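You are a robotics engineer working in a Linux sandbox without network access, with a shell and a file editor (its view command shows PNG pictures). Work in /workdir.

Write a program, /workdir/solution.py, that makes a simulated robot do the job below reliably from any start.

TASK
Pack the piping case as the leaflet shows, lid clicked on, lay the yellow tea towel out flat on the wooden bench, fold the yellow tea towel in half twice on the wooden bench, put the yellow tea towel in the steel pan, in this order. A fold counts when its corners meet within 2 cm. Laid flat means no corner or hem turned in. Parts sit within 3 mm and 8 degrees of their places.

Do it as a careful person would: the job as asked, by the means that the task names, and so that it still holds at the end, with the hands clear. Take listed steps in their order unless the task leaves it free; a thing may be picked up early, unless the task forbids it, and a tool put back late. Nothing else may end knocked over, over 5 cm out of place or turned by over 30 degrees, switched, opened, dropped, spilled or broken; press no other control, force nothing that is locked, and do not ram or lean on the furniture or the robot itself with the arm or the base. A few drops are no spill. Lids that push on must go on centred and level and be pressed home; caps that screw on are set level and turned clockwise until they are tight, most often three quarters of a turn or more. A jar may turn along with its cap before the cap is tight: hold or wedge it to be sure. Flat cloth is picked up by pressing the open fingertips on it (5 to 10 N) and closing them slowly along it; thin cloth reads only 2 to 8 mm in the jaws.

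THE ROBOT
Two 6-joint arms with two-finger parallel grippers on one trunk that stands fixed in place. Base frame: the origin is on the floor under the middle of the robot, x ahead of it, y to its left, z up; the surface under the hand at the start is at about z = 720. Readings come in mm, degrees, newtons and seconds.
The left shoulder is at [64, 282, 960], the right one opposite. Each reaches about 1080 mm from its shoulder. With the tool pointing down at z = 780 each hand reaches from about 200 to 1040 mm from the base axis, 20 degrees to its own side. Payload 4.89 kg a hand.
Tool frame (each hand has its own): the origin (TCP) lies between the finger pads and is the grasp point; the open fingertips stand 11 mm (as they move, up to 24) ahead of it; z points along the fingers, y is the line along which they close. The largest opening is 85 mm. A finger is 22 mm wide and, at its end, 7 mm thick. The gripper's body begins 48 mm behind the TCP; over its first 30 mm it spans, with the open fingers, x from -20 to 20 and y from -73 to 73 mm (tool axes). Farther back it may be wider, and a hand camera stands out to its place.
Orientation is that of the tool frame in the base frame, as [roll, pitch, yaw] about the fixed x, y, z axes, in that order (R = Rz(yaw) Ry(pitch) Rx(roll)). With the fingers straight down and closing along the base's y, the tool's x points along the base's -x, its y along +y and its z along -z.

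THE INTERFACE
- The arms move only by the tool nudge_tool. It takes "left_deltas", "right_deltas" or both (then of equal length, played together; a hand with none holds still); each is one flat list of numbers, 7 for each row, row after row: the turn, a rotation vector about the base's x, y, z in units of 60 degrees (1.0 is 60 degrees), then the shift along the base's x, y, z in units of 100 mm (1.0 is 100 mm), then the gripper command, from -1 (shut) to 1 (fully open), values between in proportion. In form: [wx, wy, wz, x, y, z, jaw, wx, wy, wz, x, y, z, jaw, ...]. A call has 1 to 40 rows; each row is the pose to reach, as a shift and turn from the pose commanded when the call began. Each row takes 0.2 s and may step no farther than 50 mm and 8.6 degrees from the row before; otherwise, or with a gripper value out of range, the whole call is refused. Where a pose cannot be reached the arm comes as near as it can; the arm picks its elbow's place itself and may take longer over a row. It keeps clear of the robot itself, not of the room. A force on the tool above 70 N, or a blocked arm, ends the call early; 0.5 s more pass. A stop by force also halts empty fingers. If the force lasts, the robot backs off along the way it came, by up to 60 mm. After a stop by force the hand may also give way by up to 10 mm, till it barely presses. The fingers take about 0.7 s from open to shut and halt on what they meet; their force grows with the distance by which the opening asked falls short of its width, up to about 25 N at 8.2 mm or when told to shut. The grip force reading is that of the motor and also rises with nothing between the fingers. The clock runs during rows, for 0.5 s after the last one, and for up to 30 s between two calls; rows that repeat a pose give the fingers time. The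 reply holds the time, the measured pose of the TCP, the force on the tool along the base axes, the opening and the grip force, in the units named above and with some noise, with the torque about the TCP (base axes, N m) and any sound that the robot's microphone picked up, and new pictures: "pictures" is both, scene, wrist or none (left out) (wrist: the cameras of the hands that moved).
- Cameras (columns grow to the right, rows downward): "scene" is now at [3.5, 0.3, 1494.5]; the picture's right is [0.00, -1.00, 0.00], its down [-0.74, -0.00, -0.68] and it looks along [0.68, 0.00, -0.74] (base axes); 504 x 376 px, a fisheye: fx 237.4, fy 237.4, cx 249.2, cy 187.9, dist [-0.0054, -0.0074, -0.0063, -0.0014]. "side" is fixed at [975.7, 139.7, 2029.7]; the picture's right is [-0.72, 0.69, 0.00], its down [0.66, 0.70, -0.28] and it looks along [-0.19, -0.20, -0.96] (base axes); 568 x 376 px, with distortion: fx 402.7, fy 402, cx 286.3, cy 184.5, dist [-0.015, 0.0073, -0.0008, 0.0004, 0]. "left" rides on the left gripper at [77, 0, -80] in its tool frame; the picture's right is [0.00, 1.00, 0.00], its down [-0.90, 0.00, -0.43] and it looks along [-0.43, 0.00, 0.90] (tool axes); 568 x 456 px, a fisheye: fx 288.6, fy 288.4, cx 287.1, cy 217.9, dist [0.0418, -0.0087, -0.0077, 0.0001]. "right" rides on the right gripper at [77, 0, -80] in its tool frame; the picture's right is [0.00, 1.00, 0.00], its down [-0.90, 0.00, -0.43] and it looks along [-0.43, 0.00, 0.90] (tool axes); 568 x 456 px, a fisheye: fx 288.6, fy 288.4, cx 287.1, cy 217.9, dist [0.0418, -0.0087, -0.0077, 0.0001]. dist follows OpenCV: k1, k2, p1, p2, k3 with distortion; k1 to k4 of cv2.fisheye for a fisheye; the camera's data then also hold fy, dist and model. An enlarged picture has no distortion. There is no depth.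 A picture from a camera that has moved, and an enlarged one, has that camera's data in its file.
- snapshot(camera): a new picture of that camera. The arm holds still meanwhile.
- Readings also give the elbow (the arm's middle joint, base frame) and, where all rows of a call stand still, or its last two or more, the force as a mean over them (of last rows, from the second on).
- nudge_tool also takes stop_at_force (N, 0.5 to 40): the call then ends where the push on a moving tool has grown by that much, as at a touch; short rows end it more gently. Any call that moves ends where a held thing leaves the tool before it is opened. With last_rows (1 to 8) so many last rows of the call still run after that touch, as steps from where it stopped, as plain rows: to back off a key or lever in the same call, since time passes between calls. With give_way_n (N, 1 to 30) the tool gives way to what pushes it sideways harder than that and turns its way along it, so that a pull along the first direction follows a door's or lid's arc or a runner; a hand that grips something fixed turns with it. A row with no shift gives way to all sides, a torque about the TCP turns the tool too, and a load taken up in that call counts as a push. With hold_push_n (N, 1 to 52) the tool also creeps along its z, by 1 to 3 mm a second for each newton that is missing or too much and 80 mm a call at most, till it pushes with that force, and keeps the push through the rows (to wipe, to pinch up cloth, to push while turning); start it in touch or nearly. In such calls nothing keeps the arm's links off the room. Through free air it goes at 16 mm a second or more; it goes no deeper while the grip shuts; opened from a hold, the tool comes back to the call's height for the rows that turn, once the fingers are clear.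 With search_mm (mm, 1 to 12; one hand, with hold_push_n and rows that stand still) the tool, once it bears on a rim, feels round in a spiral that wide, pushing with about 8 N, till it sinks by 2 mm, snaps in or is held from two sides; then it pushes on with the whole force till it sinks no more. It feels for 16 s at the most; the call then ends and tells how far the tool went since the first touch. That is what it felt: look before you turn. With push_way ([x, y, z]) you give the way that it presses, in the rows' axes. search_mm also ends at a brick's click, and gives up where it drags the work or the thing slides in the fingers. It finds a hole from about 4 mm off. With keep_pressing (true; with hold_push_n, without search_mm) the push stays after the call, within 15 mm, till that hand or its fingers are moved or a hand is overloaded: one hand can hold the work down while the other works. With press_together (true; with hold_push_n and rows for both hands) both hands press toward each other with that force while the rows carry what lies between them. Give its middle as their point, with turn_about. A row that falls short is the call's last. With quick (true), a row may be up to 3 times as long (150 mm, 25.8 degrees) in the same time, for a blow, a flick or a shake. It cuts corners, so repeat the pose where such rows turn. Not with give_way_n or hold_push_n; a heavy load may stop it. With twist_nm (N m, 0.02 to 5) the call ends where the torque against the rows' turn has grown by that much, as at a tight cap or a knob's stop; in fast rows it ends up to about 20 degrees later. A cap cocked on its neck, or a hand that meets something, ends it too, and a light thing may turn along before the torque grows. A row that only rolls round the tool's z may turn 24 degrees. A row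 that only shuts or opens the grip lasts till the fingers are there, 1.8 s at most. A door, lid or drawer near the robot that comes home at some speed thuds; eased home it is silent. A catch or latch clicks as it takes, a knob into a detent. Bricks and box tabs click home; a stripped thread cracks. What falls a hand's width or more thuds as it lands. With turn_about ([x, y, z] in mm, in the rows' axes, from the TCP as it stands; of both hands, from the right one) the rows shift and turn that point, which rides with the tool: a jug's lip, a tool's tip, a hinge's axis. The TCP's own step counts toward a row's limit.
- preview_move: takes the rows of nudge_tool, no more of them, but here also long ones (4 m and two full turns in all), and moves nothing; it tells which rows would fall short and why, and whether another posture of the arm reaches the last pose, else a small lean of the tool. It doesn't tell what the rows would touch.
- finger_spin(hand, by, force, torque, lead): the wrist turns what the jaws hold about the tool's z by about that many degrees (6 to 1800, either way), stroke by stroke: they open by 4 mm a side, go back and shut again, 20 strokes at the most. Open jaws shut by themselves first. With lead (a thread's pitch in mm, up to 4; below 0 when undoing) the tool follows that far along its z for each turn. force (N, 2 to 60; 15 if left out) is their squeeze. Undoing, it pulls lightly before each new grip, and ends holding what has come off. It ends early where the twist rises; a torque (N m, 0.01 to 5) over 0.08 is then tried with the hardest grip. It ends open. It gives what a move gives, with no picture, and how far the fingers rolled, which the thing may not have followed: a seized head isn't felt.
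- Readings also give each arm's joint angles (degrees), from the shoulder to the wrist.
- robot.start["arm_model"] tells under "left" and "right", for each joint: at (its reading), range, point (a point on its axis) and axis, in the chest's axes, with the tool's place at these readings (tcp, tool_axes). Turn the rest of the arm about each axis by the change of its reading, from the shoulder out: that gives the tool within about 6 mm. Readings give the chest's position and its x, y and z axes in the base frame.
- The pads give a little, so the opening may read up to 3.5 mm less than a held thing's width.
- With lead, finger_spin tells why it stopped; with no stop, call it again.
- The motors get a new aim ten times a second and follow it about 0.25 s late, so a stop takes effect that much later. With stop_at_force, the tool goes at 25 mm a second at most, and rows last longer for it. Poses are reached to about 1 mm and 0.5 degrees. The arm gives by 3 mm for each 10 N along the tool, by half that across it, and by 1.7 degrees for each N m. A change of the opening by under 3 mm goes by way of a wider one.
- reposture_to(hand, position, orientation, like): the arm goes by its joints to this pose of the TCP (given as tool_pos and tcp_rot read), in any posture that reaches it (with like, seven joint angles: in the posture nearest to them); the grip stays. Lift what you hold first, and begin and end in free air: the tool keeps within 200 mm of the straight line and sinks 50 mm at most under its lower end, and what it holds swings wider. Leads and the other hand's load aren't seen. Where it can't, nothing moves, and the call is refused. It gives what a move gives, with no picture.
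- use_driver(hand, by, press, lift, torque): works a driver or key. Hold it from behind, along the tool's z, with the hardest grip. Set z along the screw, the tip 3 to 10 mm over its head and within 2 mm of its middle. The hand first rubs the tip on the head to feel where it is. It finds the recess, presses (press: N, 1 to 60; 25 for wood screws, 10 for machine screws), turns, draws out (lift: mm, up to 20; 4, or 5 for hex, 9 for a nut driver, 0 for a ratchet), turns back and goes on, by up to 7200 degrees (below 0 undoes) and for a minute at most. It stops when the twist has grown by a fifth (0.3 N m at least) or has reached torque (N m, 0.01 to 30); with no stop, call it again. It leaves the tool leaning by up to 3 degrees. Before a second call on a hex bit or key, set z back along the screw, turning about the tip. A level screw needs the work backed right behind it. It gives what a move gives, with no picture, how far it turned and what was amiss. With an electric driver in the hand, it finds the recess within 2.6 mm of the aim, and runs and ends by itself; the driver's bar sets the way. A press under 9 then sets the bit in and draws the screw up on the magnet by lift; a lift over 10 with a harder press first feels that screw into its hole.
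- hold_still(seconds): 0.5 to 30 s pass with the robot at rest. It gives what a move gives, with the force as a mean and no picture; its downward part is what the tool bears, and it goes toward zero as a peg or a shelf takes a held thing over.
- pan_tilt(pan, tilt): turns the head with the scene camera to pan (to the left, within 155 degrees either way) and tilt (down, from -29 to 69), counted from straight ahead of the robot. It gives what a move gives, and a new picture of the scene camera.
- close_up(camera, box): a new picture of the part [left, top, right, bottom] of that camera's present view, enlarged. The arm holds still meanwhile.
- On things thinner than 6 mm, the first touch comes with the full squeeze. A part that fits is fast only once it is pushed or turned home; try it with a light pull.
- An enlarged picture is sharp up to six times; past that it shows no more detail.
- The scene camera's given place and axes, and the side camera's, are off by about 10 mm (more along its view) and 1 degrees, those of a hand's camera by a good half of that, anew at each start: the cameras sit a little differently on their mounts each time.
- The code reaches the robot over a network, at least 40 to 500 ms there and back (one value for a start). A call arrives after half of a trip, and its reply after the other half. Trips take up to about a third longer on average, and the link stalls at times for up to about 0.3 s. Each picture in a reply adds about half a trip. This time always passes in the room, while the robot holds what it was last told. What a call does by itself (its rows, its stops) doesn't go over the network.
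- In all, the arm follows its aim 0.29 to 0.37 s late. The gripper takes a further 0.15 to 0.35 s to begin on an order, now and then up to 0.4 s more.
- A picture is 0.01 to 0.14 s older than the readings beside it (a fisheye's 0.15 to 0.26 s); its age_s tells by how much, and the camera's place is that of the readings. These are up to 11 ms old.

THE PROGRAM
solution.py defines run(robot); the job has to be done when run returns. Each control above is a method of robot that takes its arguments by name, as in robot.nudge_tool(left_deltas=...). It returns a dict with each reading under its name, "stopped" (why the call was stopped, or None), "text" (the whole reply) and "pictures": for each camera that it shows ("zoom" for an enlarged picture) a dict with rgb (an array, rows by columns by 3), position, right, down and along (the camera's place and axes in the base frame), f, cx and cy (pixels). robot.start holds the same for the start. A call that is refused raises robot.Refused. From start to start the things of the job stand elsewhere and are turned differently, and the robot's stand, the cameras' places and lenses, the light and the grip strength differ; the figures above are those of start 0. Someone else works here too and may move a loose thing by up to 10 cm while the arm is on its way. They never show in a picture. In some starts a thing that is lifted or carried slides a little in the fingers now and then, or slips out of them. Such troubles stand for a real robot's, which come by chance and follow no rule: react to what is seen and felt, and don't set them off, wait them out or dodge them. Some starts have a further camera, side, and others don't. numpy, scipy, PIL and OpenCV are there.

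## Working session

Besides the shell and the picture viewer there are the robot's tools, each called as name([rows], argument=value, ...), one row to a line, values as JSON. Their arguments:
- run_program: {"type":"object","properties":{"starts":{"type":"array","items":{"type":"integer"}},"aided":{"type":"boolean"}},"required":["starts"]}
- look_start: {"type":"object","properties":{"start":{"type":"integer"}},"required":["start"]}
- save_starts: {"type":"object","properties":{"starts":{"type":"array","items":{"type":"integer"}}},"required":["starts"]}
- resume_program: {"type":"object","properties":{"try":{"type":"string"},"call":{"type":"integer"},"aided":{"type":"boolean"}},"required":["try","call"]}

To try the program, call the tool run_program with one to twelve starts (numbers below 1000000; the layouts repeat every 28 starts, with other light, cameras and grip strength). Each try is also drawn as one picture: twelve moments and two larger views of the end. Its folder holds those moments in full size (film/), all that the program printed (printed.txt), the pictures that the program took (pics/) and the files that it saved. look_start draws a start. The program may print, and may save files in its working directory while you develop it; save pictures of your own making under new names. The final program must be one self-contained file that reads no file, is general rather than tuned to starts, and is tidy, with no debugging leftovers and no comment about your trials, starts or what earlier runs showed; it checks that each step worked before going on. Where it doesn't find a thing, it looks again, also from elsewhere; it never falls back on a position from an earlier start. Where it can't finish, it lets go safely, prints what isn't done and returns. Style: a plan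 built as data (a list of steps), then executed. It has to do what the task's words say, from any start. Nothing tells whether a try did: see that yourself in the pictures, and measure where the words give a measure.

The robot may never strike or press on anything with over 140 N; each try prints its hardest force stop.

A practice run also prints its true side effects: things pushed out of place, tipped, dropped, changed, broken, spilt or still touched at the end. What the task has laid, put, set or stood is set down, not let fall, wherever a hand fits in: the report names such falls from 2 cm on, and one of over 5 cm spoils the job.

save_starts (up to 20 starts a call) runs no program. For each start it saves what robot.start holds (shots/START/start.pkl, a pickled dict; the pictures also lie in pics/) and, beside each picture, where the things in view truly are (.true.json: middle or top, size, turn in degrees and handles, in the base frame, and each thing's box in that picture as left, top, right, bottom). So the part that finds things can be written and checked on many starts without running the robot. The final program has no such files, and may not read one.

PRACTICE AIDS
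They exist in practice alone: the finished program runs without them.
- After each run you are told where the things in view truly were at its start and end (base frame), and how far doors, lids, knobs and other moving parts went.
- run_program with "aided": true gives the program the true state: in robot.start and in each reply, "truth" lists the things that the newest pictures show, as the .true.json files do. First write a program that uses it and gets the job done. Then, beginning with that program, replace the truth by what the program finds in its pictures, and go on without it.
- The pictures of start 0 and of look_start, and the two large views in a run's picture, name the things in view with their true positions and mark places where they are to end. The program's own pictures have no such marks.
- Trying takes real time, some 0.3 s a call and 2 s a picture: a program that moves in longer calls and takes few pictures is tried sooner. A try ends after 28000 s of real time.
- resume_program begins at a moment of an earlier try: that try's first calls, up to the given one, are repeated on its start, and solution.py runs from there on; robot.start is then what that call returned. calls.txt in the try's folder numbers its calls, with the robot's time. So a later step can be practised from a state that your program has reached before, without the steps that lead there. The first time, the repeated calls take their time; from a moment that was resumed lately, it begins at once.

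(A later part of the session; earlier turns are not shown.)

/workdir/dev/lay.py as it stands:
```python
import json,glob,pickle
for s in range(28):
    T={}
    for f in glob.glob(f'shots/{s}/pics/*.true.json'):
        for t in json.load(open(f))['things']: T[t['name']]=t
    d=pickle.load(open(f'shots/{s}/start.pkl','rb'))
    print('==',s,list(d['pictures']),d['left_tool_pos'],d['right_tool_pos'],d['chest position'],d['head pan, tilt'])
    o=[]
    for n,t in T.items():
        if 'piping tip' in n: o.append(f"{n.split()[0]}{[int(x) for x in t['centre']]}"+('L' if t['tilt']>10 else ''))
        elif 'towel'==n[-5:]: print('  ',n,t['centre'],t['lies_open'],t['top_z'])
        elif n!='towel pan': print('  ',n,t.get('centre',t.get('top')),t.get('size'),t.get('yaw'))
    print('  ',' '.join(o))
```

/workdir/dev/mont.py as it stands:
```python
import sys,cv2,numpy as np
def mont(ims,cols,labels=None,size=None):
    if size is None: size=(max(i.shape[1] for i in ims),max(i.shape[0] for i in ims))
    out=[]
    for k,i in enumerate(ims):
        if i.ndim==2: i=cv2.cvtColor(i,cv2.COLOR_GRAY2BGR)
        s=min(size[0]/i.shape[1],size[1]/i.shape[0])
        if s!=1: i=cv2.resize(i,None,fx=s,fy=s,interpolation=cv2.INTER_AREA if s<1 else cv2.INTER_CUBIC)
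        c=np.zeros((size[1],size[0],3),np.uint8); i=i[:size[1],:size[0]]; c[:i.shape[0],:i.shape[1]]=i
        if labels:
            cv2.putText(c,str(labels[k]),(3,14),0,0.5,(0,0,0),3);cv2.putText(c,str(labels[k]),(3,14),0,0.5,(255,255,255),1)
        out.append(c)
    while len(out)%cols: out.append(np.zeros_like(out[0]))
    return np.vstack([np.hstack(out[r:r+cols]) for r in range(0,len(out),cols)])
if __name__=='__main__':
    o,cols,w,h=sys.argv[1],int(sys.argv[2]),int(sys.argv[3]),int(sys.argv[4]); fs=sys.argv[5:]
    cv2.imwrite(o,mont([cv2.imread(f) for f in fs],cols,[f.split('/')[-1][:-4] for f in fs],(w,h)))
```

View /workdir/view/a.png

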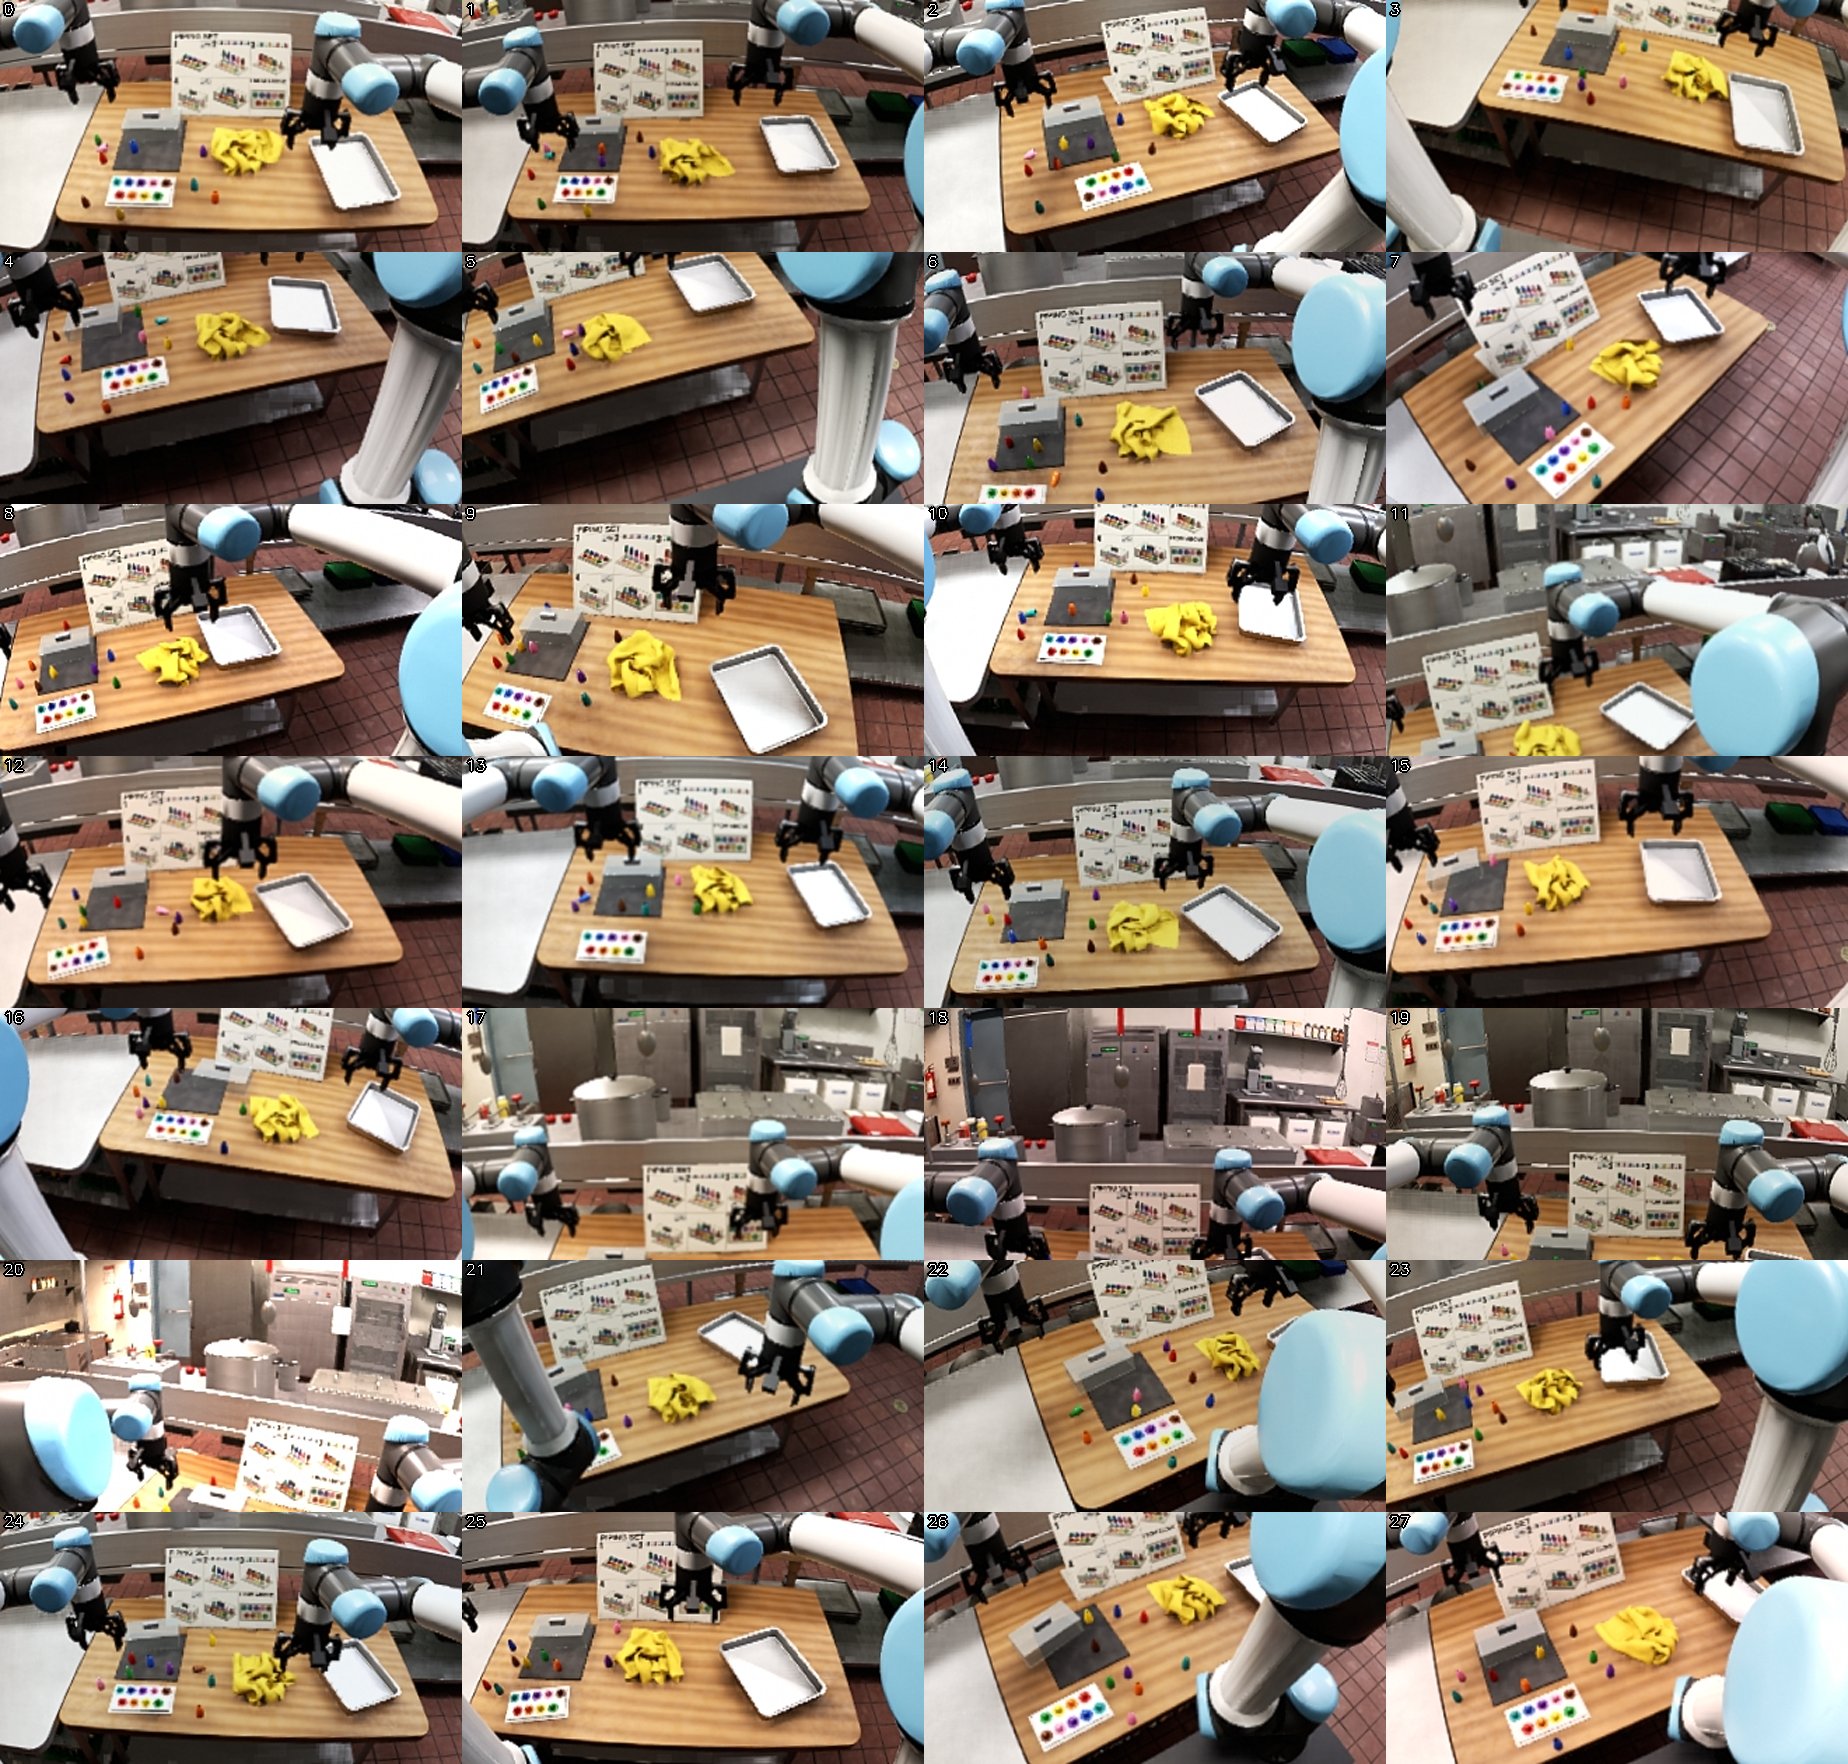

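```bash
cd /workdir; python3 dev/lay.py | tail -n +130; cat > solution.py <<'E'
import numpy as np, time, pickle
from scipy.spatial.transform import Rotation as Rot
def run(robot):
    r=robot.start
    t=time.time()
    r=robot.pan_tilt(pan=0,tilt=40)
    print(r['text'])
    r=robot.close_up(camera='scene',box=[200,110,310,192])
    print(r['text'], {k:v for k,v in r['pictures']['zoom'].items() if k!='rgb'})
    cur={'left':(np.array(robot.start['left_tool_pos']),Rot.from_euler('xyz',robot.start['left_tcp_rot'],degrees=True))}
    def mv(p,R,pics='wrist'):
        p0,R0=cur['left']; rv=(R*R0.inv()).as_rotvec(degrees=True); d=np.array(p)-p0
        n=int(max(np.linalg.norm(d)/45,np.linalg.norm(rv)/8))+1
        rows=[]
        for i in range(1,n+1): rows+=list(rv*i/n/60)+list(d*i/n/100)+[1]
        rows+=rows[-7:]*2
        t=time.time()
        r=robot.nudge_tool(left_deltas=[float(x) for x in rows],pictures=pics)
        print(r['text'],time.time()-t)
        cur['left']=(np.array(p,float),R); return r
    D=Rot.from_euler('xyz',[180,0,180],degrees=True)
    mv([600,245,900],D)
    mv([600,245,820],D)
    r=robot.close_up(camera='left',box=[120,60,450,325])
    mv([520,245,800],Rot.from_euler('y',-25,degrees=True)*D)
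    r=robot.close_up(camera='left',box=[120,60,450,325])
    mv([680,245,850],Rot.from_euler('y',-25,degrees=True)*D)
    r=robot.close_up(camera='left',box=[120,60,450,325])
    mv([840,245,900],D)
    mv([780,400,850],D)
    r=robot.close_up(camera='left',box=[200,100,400,260])
    mv([780,100,1000],D)
    mv([800,-20,900],Rot.from_euler('y',-60,degrees=True)*D)
    r=robot.close_up(camera='left',box=[100,20,470,320])
    r=robot.close_up(camera='left',box=[280,120,470,270])
    r=robot.close_up(camera='left',box=[100,120,290,270])
E
```

```text
== 17 ['scene', 'right', 'left', 'side'] [650.9, 363.2, 974.3] [638.8, -167.3, 971.3] [-0.1, 0.1, 960.1] [0.3, 30.0]
   piping case [488.0, 245.0, 736.0] [200.0, 112.0, 32.0] -90.0
   case lid [748.0, 245.0, 769.0] [194.0, 106.0, 83.0] -90.0
   yellow tea towel [654.0, -103.0, 742.0] 0.27 792.0
   wooden bench [721.0, -90.0, 720.0] [1180.0, 675.0] 90.0
   black pastry board [688.0, 245.0, 724.0] [220.0, 240.0, 8.0] -90.0
   steel pan [558.0, -377.0, 740.0] [215.0, 275.0, 40.0] -88.0
   red[456, 413, 741] orange[612, 118, 741] yellow[572, 55, 741] green[747, 24, 743] teal[398, 272, 741] blue[681, 411, 730]L purple[640, 288, 749] pink[735, 417, 741] brown[665, 85, 730]L
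== 18 ['scene', 'right', 'left', 'side'] [563.4, 305.4, 1055.8] [637.0, -155.0, 1009.8] [0.0, -0.2, 959.8] [1.0, 23.4]
   piping case [639.0, 245.0, 736.0] [200.0, 112.0, 32.0] -93.0
   case lid [933.0, 188.0, 768.0] [194.0, 106.0, 83.0] -92.0
   yellow tea towel [757.0, -163.0, 742.0] 0.26 783.0
   wooden bench [871.0, -90.0, 720.0] [1180.0, 675.0] 90.0
   steel pan [885.0, -371.0, 740.0] [215.0, 275.0, 40.0] -70.0
   black pastry board [838.0, 245.0, 724.0] [220.0, 240.0, 8.0] -90.0
   red[785, 194, 749] orange[909, 413, 730]L yellow[827, 53, 741] green[683, 29, 741] teal[543, 300, 741] blue[973, 403, 741] purple[738, 458, 741] pink[814, 277, 749] brown[814, 409, 730]L
== 19 ['scene', 'right', 'left', 'side'] [604.6, 294.7, 1022.7] [530.7, -180.0, 1031.5] [-0.1, 0.2, 960.1] [3.6, 29.6]
   piping case [588.0, 245.0, 736.0] [200.0, 112.0, 32.0] -90.0
   case lid [848.0, 245.0, 769.0] [194.0, 106.0, 83.0] -90.0
   yellow tea towel [694.0, -105.0, 743.0] 0.26 782.0
   wooden bench [821.0, -90.0, 720.0] [1180.0, 675.0] 90.0
   black pastry board [788.0, 245.0, 724.0] [220.0, 240.0, 8.0] -90.0
   steel pan [681.0, -470.0, 740.0] [215.0, 275.0, 40.0] -107.0
   red[583, 425, 741] orange[678, 255, 749] yellow[765, 394, 741] green[764, 243, 749] teal[693, 335, 749] blue[498, 211, 741] purple[740, 315, 749] pink[805, 444, 741] brown[739, 81, 730]L
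== 20 ['scene', 'right', 'left', 'side'] [632.5, 500.9, 988.7] [556.7, -66.6, 1011.7] [0.1, -0.1, 959.8] [22.3, 25.5]
   piping case [636.0, 426.0, 736.0] [200.0, 112.0, 32.0] -91.0
   case lid [882.0, 419.0, 769.0] [194.0, 106.0, 83.0] 93.0
   yellow tea towel [822.0, 116.0, 742.0] 0.25 786.0
   wooden bench [870.0, 160.0, 720.0] [1180.0, 675.0] 90.0
   black pastry board [838.0, 495.0, 724.0] [220.0, 240.0, 8.0] -90.0
   steel pan [804.0, -209.0, 740.0] [215.0, 275.0, 40.0] -112.0
   red[1021, 499, 741] orange[776, 705, 741] yellow[784, 576, 749] green[726, 280, 741] teal[874, 656, 741] blue[535, 409, 741] purple[790, 457, 749] pink[722, 549, 749] brown[885, 283, 741]
== 21 ['scene', 'right', 'left', 'side'] [207.5, 915.8, 1027.6] [468.3, 74.1, 1017.2] [0.1, -0.0, 960.0] [24.6, 51.8]
   piping case [317.0, 524.0, 736.0] [200.0, 112.0, 32.0] -38.0
   case lid [515.0, 767.0, 769.0] [194.0, 106.0, 83.0] 148.0
   yellow tea towel [620.0, 364.0, 742.0] 0.25 791.0
   wooden bench [750.0, 481.0, 720.0] [1180.0, 675.0] 135.0
   red[384, 873, 741] orange[364, 582, 732]L yellow[298, 794, 741] green[227, 698, 741] teal[361, 733, 749] blue[435, 583, 749] purple[469, 460, 741] pink[428, 656, 749] brown[602, 594, 741]
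== 22 ['scene', 'right', 'left', 'side'] [560.3, -14.3, 1047.2] [404.7, -501.0, 1078.0] [-0.1, -0.1, 960.0] [-26.2, 55.5]
   piping case [388.0, -255.0, 736.0] [200.0, 112.0, 32.0] -90.0
   case lid [683.0, -212.0, 768.0] [194.0, 106.0, 83.0] -86.0
   yellow tea towel [549.0, -630.0, 745.0] 0.23 792.0
   wooden bench [621.0, -590.0, 720.0] [1180.0, 675.0] 90.0
   black pastry board [588.0, -255.0, 724.0] [220.0, 240.0, 8.0] -90.0
   red[630, -446, 741] orange[465, -87, 741] yellow[482, -243, 749] green[566, -89, 730]L teal[297, -259, 741] blue[421, -455, 741] purple[681, -450, 741] pink[528, -270, 749] brown[524, -456, 741]
== 23 ['scene', 'right', 'left', 'side'] [620.9, 312.8, 1025.1] [595.4, -282.2, 974.6] [0.2, -0.2, 960.0] [-21.3, 47.8]
   piping case [663.0, 247.0, 736.0] [200.0, 112.0, 32.0] -92.0
   case lid [949.0, 317.0, 769.0] [194.0, 106.0, 83.0] 99.0
   yellow tea towel [817.0, -145.0, 743.0] 0.24 800.0
   wooden bench [920.0, -90.0, 720.0] [1180.0, 675.0] 90.0
   black pastry board [888.0, 245.0, 724.0] [220.0, 240.0, 8.0] -90.0
   steel pan [875.0, -452.0, 740.0] [215.0, 275.0, 40.0] -104.0
   red[732, 383, 741] orange[808, 48, 741] yellow[844, 240, 749] green[712, 118, 741] teal[771, 434, 741] blue[862, 137, 749] purple[916, 93, 741] pink[972, 152, 749] brown[753, 33, 741]
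== 24 ['scene', 'right', 'left', 'side'] [579.4, 330.9, 994.5] [539.3, -153.2, 979.4] [0.2, -0.0, 960.0] [3.0, 45.7]
   piping case [638.0, 287.0, 736.0] [200.0, 112.0, 32.0] -88.0
   case lid [913.0, 304.0, 769.0] [194.0, 106.0, 83.0] 99.0
   yellow tea towel [731.0, -80.0, 744.0] 0.25 803.0
   wooden bench [871.0, -40.0, 720.0] [1180.0, 675.0] 90.0
   black pastry board [838.0, 295.0, 724.0] [220.0, 240.0, 8.0] -90.0
   steel pan [760.0, -394.0, 740.0] [215.0, 275.0, 40.0] -70.0
   red[795, 355, 749] orange[590, 101, 741] yellow[907, 86, 741] green[730, 349, 749] teal[713, 75, 741] blue[783, 287, 749] purple[752, 215, 749] pink[680, 439, 741] brown[772, 119, 730]L
== 25 ['scene', 'right', 'left', 'side'] [520.0, 608.6, 996.5] [560.5, 5.7, 987.6] [-0.1, -0.1, 960.1] [3.1, 52.3]
   piping case [475.0, 453.0, 736.0] [200.0, 112.0, 32.0] -81.0
   case lid [748.0, 445.0, 769.0] [194.0, 106.0, 83.0] -90.0
   yellow tea towel [650.0, 132.0, 743.0] 0.27 785.0
   wooden bench [721.0, 110.0, 720.0] [1180.0, 675.0] 90.0
   steel pan [613.0, -229.0, 740.0] [215.0, 275.0, 40.0] -65.0
   black pastry board [688.0, 445.0, 724.0] [220.0, 240.0, 8.0] -90.0
   red[527, 660, 741] orange[606, 417, 749] yellow[616, 532, 749] green[647, 475, 749] teal[513, 604, 741] blue[698, 626, 741] purple[634, 259, 741] pink[781, 256, 741] brown[628, 585, 741]
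== 26 ['scene', 'right', 'left', 'side'] [559.9, -23.1, 1036.1] [476.1, -496.5, 1030.0] [0.0, -0.1, 960.0] [-30.6, 58.7]
   piping case [383.0, -38.0, 736.0] [200.0, 112.0, 32.0] 91.0
   case lid [648.0, -80.0, 769.0] [194.0, 106.0, 83.0] 102.0
   yellow tea towel [557.0, -526.0, 743.0] 0.26 786.0
   wooden bench [621.0, -490.0, 720.0] [1180.0, 675.0] 90.0
   black pastry board [588.0, -155.0, 724.0] [220.0, 240.0, 8.0] -90.0
   piping case leaflet [838.0, -433.0, 853.0] [420.0, 193.0, 265.0] -91.0
   red[563, -362, 741] orange[357, -227, 741] yellow[646, -217, 749] green[412, -172, 741] teal[359, -375, 741] blue[624, -304, 741] purple[415, -226, 741] pink[293, -170, 741] brown[535, -188, 749]
== 27 ['scene', 'right', 'left', 'side'] [646.4, -8.9, 984.5] [379.2, -490.3, 1002.9] [0.1, 0.0, 959.9] [-26.1, 57.0]
   piping case [388.0, -55.0, 736.0] [200.0, 112.0, 32.0] -90.0
   case lid [649.0, -40.0, 769.0] [194.0, 106.0, 83.0] -90.0
   yellow tea towel [499.0, -405.0, 742.0] 0.27 789.0
   wooden bench [621.0, -390.0, 720.0] [1180.0, 675.0] 90.0
   black pastry board [589.0, -40.0, 724.0] [220.0, 240.0, 8.0] -90.0
   piping case leaflet [841.0, -257.0, 853.0] [420.0, 193.0, 265.0] -88.0
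   red[550, 42, 749] orange[480, -33, 749] yellow[564, -105, 749] green[492, -235, 741] teal[536, 161, 741] blue[295, -51, 741] purple[429, -257, 741] pink[599, 135, 741] brown[604, -220, 741]
```

run_program(starts=[0])

```text
start 0: the program ran to its end; ended at 23 s after 17 calls; force stops 0; side effects: none; picture: runs/003_start0/film.png
truly, at the start (base frame, mm): piping case middle [588.0, 245.0, 736.0], turned -90.0 degrees; red piping tip middle [707.0, 393.0, 741.0], turned -164.0 degrees; orange piping tip middle [564.0, 24.0, 741.0], turned -38.0 degrees; yellow piping tip middle [498.0, 287.0, 741.0], turned 143.0 degrees; green piping tip middle [792.0, 435.0, 741.0], turned -49.0 degrees; teal piping tip middle [606.0, 85.0, 741.0], turned -19.0 degrees; blue piping tip middle [749.0, 293.0, 749.0], turned 7.0 degrees; purple piping tip middle [741.0, 67.0, 741.0], turned 118.0 degrees; pink piping tip middle [758.0, 413.0, 730.0], turned -162.0 degrees; brown piping tip middle [534.0, 405.0, 741.0], turned 171.0 degrees; case lid middle [848.0, 245.0, 769.0], turned -90.0 degrees; yellow tea towel middle [749.0, -59.0, 742.0], its own corners [[742.0, -10.0, 721.0], [664.0, -95.0, 721.0], [774.0, -170.0, 721.0], [873.0, 30.0, 721.0]], 29% lying open; wooden bench top [821.0, -90.0, 720.0], turned 90.0 degrees; towel pan top [668.0, -402.0, 724.0], turned -80.0 degrees; steel pan middle [668.0, -402.0, 740.0], turned -80.0 degrees; black pastry board middle [788.0, 245.0, 724.0], turned -90.0 degrees
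truly, at the end (base frame, mm): piping case middle [588.0, 245.0, 736.0], turned -90.0 degrees; red piping tip middle [707.0, 393.0, 741.0], turned -164.0 degrees; orange piping tip middle [564.0, 24.0, 741.0], turned -38.0 degrees; yellow piping tip middle [498.0, 287.0, 741.0], turned 143.0 degrees; green piping tip middle [792.0, 435.0, 741.0], turned -49.0 degrees; teal piping tip middle [606.0, 85.0, 741.0], turned -19.0 degrees; blue piping tip middle [749.0, 293.0, 749.0], turned 7.0 degrees; purple piping tip middle [741.0, 67.0, 741.0], turned 118.0 degrees; pink piping tip middle [758.0, 413.0, 730.0], turned -162.0 degrees; brown piping tip middle [534.0, 405.0, 741.0], turned 171.0 degrees; case lid middle [848.0, 245.0, 769.0], turned -90.0 degrees; yellow tea towel middle [749.0, -59.0, 742.0], its own corners [[742.0, -10.0, 721.0], [664.0, -95.0, 721.0], [774.0, -170.0, 721.0], [873.0, 30.0, 721.0]], 29% lying open; wooden bench top [821.0, -90.0, 720.0], turned 90.0 degrees; towel pan top [668.0, -402.0, 724.0], turned -80.0 degrees; piping case leaflet middle [1028.0, -18.0, 853.0], turned -90.0 degrees; black pastry board middle [788.0, 245.0, 724.0], turned -90.0 degrees
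]
left_mean force: [0.12, 0.73, -0.05]
left_moment: [0.03, -0.03, 0.03]
left_gripper_width: 85.0
left_finger_force: 0.0
left_joint angles: [-9.1, 39.2, 0.0, 81.1, 120.5, 90.1, -9.1]
left_elbow: [329.1, 453.5, 1288.4]
right_tool_pos: [526.5, -192.0, 987.4]
right_tcp_rot: [180.0, 0.0, -180.0]
right_ft_force: [0.0, -0.5, 0.1]
right_mean force: [-0.12, -0.13, -0.02]
right_moment: [0.01, 0.01, 0.0]
right_gripper_width: 84.8
right_finger_force: 0.0
right_joint angles: [11.1, 5.5, 0.0, 107.6, 113.1, 90.0, 11.1]
right_elbow: [95.0, -403.8, 1385.4]
left joints allow a turn about the tool's z of: [160.0, -180.0]
chest position: [-0.1, 0.0, 960.1]
chest axes: [[1.0, 0.0001, 0.0], [-0.0001, 1.0, 0.0], [0.0, 0.0, 1.0]]
head pan, tilt: [0.0, 40.0] 2.29593825340271
time: 19.0
left_tool_pos: [779.2, 99.7, 1000.0]
left_tcp_rot: [179.8, 0.1, 179.9]
left_ft_force: [-0.5, 0.6, 0.8]
left_mean force: [-0.2, -0.79, 0.36]
left_moment: [-0.02, 0.02, -0.01]
left_gripper_width: 85.0
left_finger_force: 0.1
left_joint angles: [14.2, 42.1, 0.0, 52.9, 95.0, 90.2, 14.2]
left_elbow: [332.0, 343.7, 1275.1]
right_tool_pos: [526.6, -191.9, 987.4]
right_tcp_rot: [180.0, 0.0, -180.0]
right_ft_force: [0.1, 0.6, 0.6]
right_mean force: [0.09, 0.17, -0.13]
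right_moment: [0.0, 0.0, 0.01]
right_gripper_width: 84.8
right_finger_force: 0.2
right_joint angles: [11.1, 5.5, 0.0, 107.5, 113.1, 90.0, 11.1]
right_elbow: [95.0, -403.8, 1385.4]
left joints allow a turn about the tool's z of: [190.0, -160.0]
chest position: [-0.1, 0.0, 960.1]
chest axes: [[1.0, -0.0001, 0.0], [0.0001, 1.0, 0.0], [0.0, 0.0, 1.0]]
head pan, tilt: [0.0, 40.0] 2.5177154541015625
time: 22.0
left_tool_pos: [799.7, -20.2, 900.1]
left_tcp_rot: [-180.0, 59.9, 179.9]
left_ft_force: [0.5, 0.1, 0.1]
left_mean force: [0.2, -0.02, 0.82]
left_moment: [-0.01, 0.02, 0.03]
left_gripper_width: 85.0
left_finger_force: 0.1
left_joint angles: [28.5, 53.5, 0.0, 81.1, 191.1, 114.2, 15.2]
left_elbow: [356.3, 248.4, 1215.2]
right_tool_pos: [526.5, -192.0, 987.4]
right_tcp_rot: [180.0, 0.0, -180.0]
right_ft_force: [0.4, 0.6, -1.6]
right_mean force: [-0.07, 0.12, -0.13]
right_moment: [0.02, 0.03, 0.0]
right_gripper_width: 84.8
right_finger_force: 0.0
right_joint angles: [11.1, 5.5, 0.0, 107.6, 113.1, 90.0, 11.1]
right_elbow: [95.0, -403.8, 1385.4]
left joints allow a turn about the tool's z of: [190.0, -160.0]
chest position: [-0.1, 0.0, 960.1]
chest axes: [[1.0, 0.0, 0.0], [0.0, 1.0, 0.0], [0.0, 0.0, 1.0]]
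head pan, tilt: [0.0, 40.0] 2.6246371269226074
```

```bash
cd /workdir; ls runs/003_start0 runs/003_start0/*/; cat runs/003_start0/calls.txt | cut -c1-200; head -c 2500 runs/003_start0/printed.txt; cat runs/003_start0/pics/*zoom*.json | head -3
```

```text
runs/003_start0:
calls.txt
film
film.png
pics
printed.txt
solution.py

runs/003_start0/film/:
00_0s.png
01_0s.png
02_1s.png
03_1s.png
04_8s.png
05_8s.png
06_13s.png
07_13s.png
08_19s.png
09_19s.png
10_23s.png
11_23s.png

runs/003_start0/pics/:
000_left.json
000_left.png
000_right.json
000_right.png
000_scene.json
000_scene.png
000_side.json
000_side.png
001_scene.json
001_scene.png
002_zoom.json
002_zoom.png
003_left.json
003_left.png
004_left.json
004_left.png
005_zoom.json
005_zoom.png
006_left.json
006_left.png
008_zoom.json
008_zoom.png
009_left.json
009_left.png
010_zoom.json
010_zoom.png
011_left.json
011_left.png
013_left.json
013_left.png
014_zoom.json
014_zoom.png
015_left.json
015_left.png
017_left.json
017_left.png
018_zoom.json
018_zoom.png
019_zoom.json
019_zoom.png
020_zoom.json
020_zoom.png
1 1.2 s pan_tilt
2 1.6 s close_up
3 3.8 s nudge_tool
4 5.6 s nudge_tool
5 6.0 s close_up
6 8.2 s nudge_tool
7 8.6 s close_up
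8 10.8 s nudge_tool
9 11.1 s close_up
10 13.3 s nudge_tool
11 15.6 s nudge_tool
12 15.9 s close_up
13 19.0 s nudge_tool
14 22.0 s nudge_tool
15 22.3 s close_up
16 22.7 s close_up
17 23.1 s close_up
time: 1.2
left_tool_pos: [595.2, 301.5, 1060.8]
left_tcp_rot: [180.0, 0.0, -180.0]
left_ft_force: [0.4, -0.2, 0.2]
left_moment: [0.02, 0.04, 0.02]
left_gripper_width: 85.0
left_finger_force: 0.0
left_joint angles: [-1.7, 6.4, 0.0, 95.3, 101.7, 90.0, -1.7]
left_elbow: [109.3, 412.2, 1382.2]
right_tool_pos: [526.7, -192.0, 987.4]
right_tcp_rot: [180.0, 0.0, -180.0]
right_ft_force: [0.4, 0.6, 0.0]
right_moment: [-0.03, -0.01, -0.02]
right_gripper_width: 84.8
right_finger_force: 0.1
right_joint angles: [11.1, 5.5, 0.0, 107.5, 113.1, 90.0, 11.1]
right_elbow: [95.0, -403.8, 1385.4]
chest position: [-0.1, 0.0, 960.1]
chest axes: [[1.0, 0.0, 0.0], [0.0, 1.0, 0.0], [0.0, 0.0, 1.0]]
head pan, tilt: [0.0, 40.0]
4.32 times; it has an f, cx and cy of its own {'position': array([ 1.0600e+01, -1.0000e-01,  1.5066e+03]), 'right': array([-7.e-04, -1.e+00,  0.e+00]), 'down': array([-6.426e-01,  4.000e-04, -7.662e-01]), 'along': array([ 7.662e-01, -5.000e-04, -6.426e-01]), 'f': 1026.5, 'cx': 224.0, 'cy': 421.9, 'age_s': 0.239}
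time: 3.8
left_tool_pos: [598.5, 244.5, 900.5]
left_tcp_rot: [180.0, 0.0, -180.0]
left_ft_force: [0.5, 0.0, 0.5]
left_mean force: [0.45, -0.59, -0.43]
left_moment: [-0.01, 0.02, 0.02]
left_gripper_width: 85.0
left_finger_force: 0.0
left_joint angles: [4.3, 17.5, 0.0, 107.2, 124.7, 90.0, 4.4]
left_elbow: [188.6, 401.8, 1364.8]
right_tool_pos: [526.7, -192.0, 987.5]
right_tcp_rot: [180.0, 0.0, -180.0]
right_ft_force: [-0.3, -0.7, -0.8]
right_mean force: [-0.22, -0.25, -0.06]
right_moment: [0.0, 0.02, -0.01]
right_gripper_width: 84.8
right_finger_force: 0.0
right_joint angles: [11.1, 5.5, 0.0, 107.5, 113.1, 90.0, 11.1]
right_elbow: [95.0, -403.8, 1385.4]
left joints allow a turn about the tool's z of: [180.0, -170.0]
chest position: [-0.1, 0.0, 960.1]
chest axes: [[1.0, 0.0, 0.0], [0.0, 1.0, 0.0], [0.0, 0.0, 1.0]]
head pan, tilt: [0.0, 40.0] 3.069333076477051
time: 5.6
left_tool_pos: [599.4, 244.3, 819.8]
left_tcp_rot: [180.0, 0.0, -180.0]
left_ft_force: [0.4, -0.7, 0.7]
left_mean force: [0.51, 0.06, -0.84]
left_moment: [0.0, 0.0, 0.01]
left_gripper_width: 85.0
left_finger_force: 0.0
left_joint angles: [4.3, 25.1, 0.0, 111.2, 136.3, 90.0, 4.3]
left_elbow: [240.6, 397.0, 1345.1]
right_tool_pos: [526.7, -192.0, 987.4]
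right_tcp_rot: [180.0, 0.0, -180.0]
right_ft_force: [0.4, -0.2, -0.5]
right_mean force: [-0.17, 0.14, -0.11]
right_moment: [0.01, 0.0, -0.02]
right_gripper_width: 84.8
right_finger_force: 0.2
right_joint angles: [11.1, 5.5, 0.0, 107.5, 113.1, {"position": [10.6, -0.1, 1506.6], "right": [-0.0007, -1.0, 0.0], "down": [-0.6426, 0.0004, -0.7662], "along": [0.7662, -0.0005, -0.6426], "f": 1026.5, "cx": 224.0, "cy": 421.9, "age_s": 0.239}{"position": [522.9, 244.5, 898.3], "right": [0.0008, 1.0, -0.0009], "down": [0.9025, -0.0004, 0.4305], "along": [0.4305, -0.0012, -0.9025], "f": 400.9, "cx": 288.4, "cy": 333.4, "age_s": 0.208}{"position": [417.0, 245.0, 838.3], "right": [0.0022, 1.0, -0.0023], "down": [0.6352, 0.0004, 0.7724], "along": [0.7724, -0.0031, -0.6351], "f": 400.9, "cx": 288.4, "cy": 333.4, "age_s": 0.217}{"position": [577.0, 245.0, 888.4], "right": [0.0022, 1.0, -0.002], "down": [0.6352, 0.0001, 0.7724], "along": [0.7724, -0.003, -0.6352], "f": 400.9, "cx": 288.4, "cy": 333.4, "age_s": 0.206}{"position": [703.8, 399.5, 927.6], "right": [0.0021, 1.0, 0.0021], "down": [0.9016, -0.0028, 0.4325], "along": [0.4325, 0.0009, -0.9016], "f": 747.9, "cx": 244.4, "cy": 395.4, "age_s": 0.232}{"position": [692.8, -20.2, 872.1], "right": [0.003, 1.0, -0.0007], "down": [0.0812, 0.0005, 0.9967], "along": [0.9967, -0.0031, -0.0812], "f": 319.0, "cx": 288.3, "cy": 368.8, "age_s": 0.222}{"position": [692.8, -20.2, 872.0], "right": [0.003, 1.0, -0.0006], "down": [0.0813, 0.0005, 0.9967], "along": [0.9967, -0.0031, -0.0813], "f": 730.6, "cx": 18.4, "cy": 355.2, "age_s": 0.205}{"position": [692.8, -20.2, 872.1], "right": [0.003, 1.0, -0.0007], "down": [0.0814, 0.0005, 0.9967], "along": [0.9967, -0.0031, -0.0814], "f": 723.6, "cx": 560.3, "cy": 354.7, "age_s": 0.204}
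```

View /workdir/runs/003_start0/film.png

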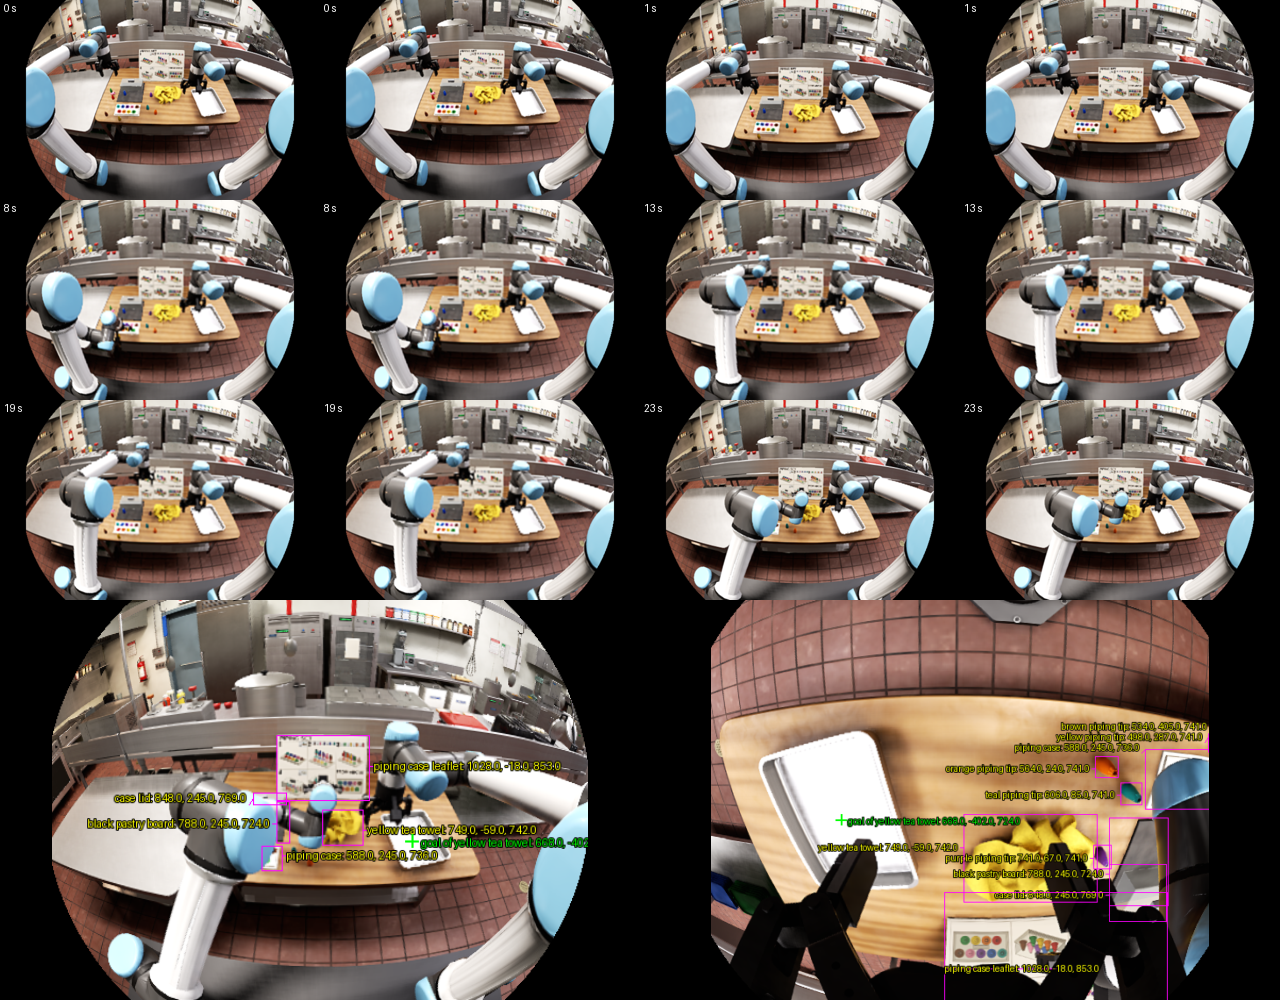

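```bash
cd /workdir; P=runs/003_start0/pics; python3 dev/mont.py view/a.png 3 600 480 $P/002_zoom.png $P/018_zoom.png $P/005_zoom.png $P/008_zoom.png $P/010_zoom.png $P/014_zoom.png $P/004_left.png $P/011_left.png $P/013_left.png; python3 -c "
import cv2;print(cv2.imread('$P/002_zoom.png').shape,cv2.imread('$P/018_zoom.png').shape)
i=cv2.imread('$P/018_zoom.png')[::-1,::-1];cv2.imwrite('view/b.png',cv2.resize(i,None,fx=2,fy=2,interpolation=cv2.INTER_CUBIC))"
```

```text
(504, 504, 3) (568, 568, 3)
```

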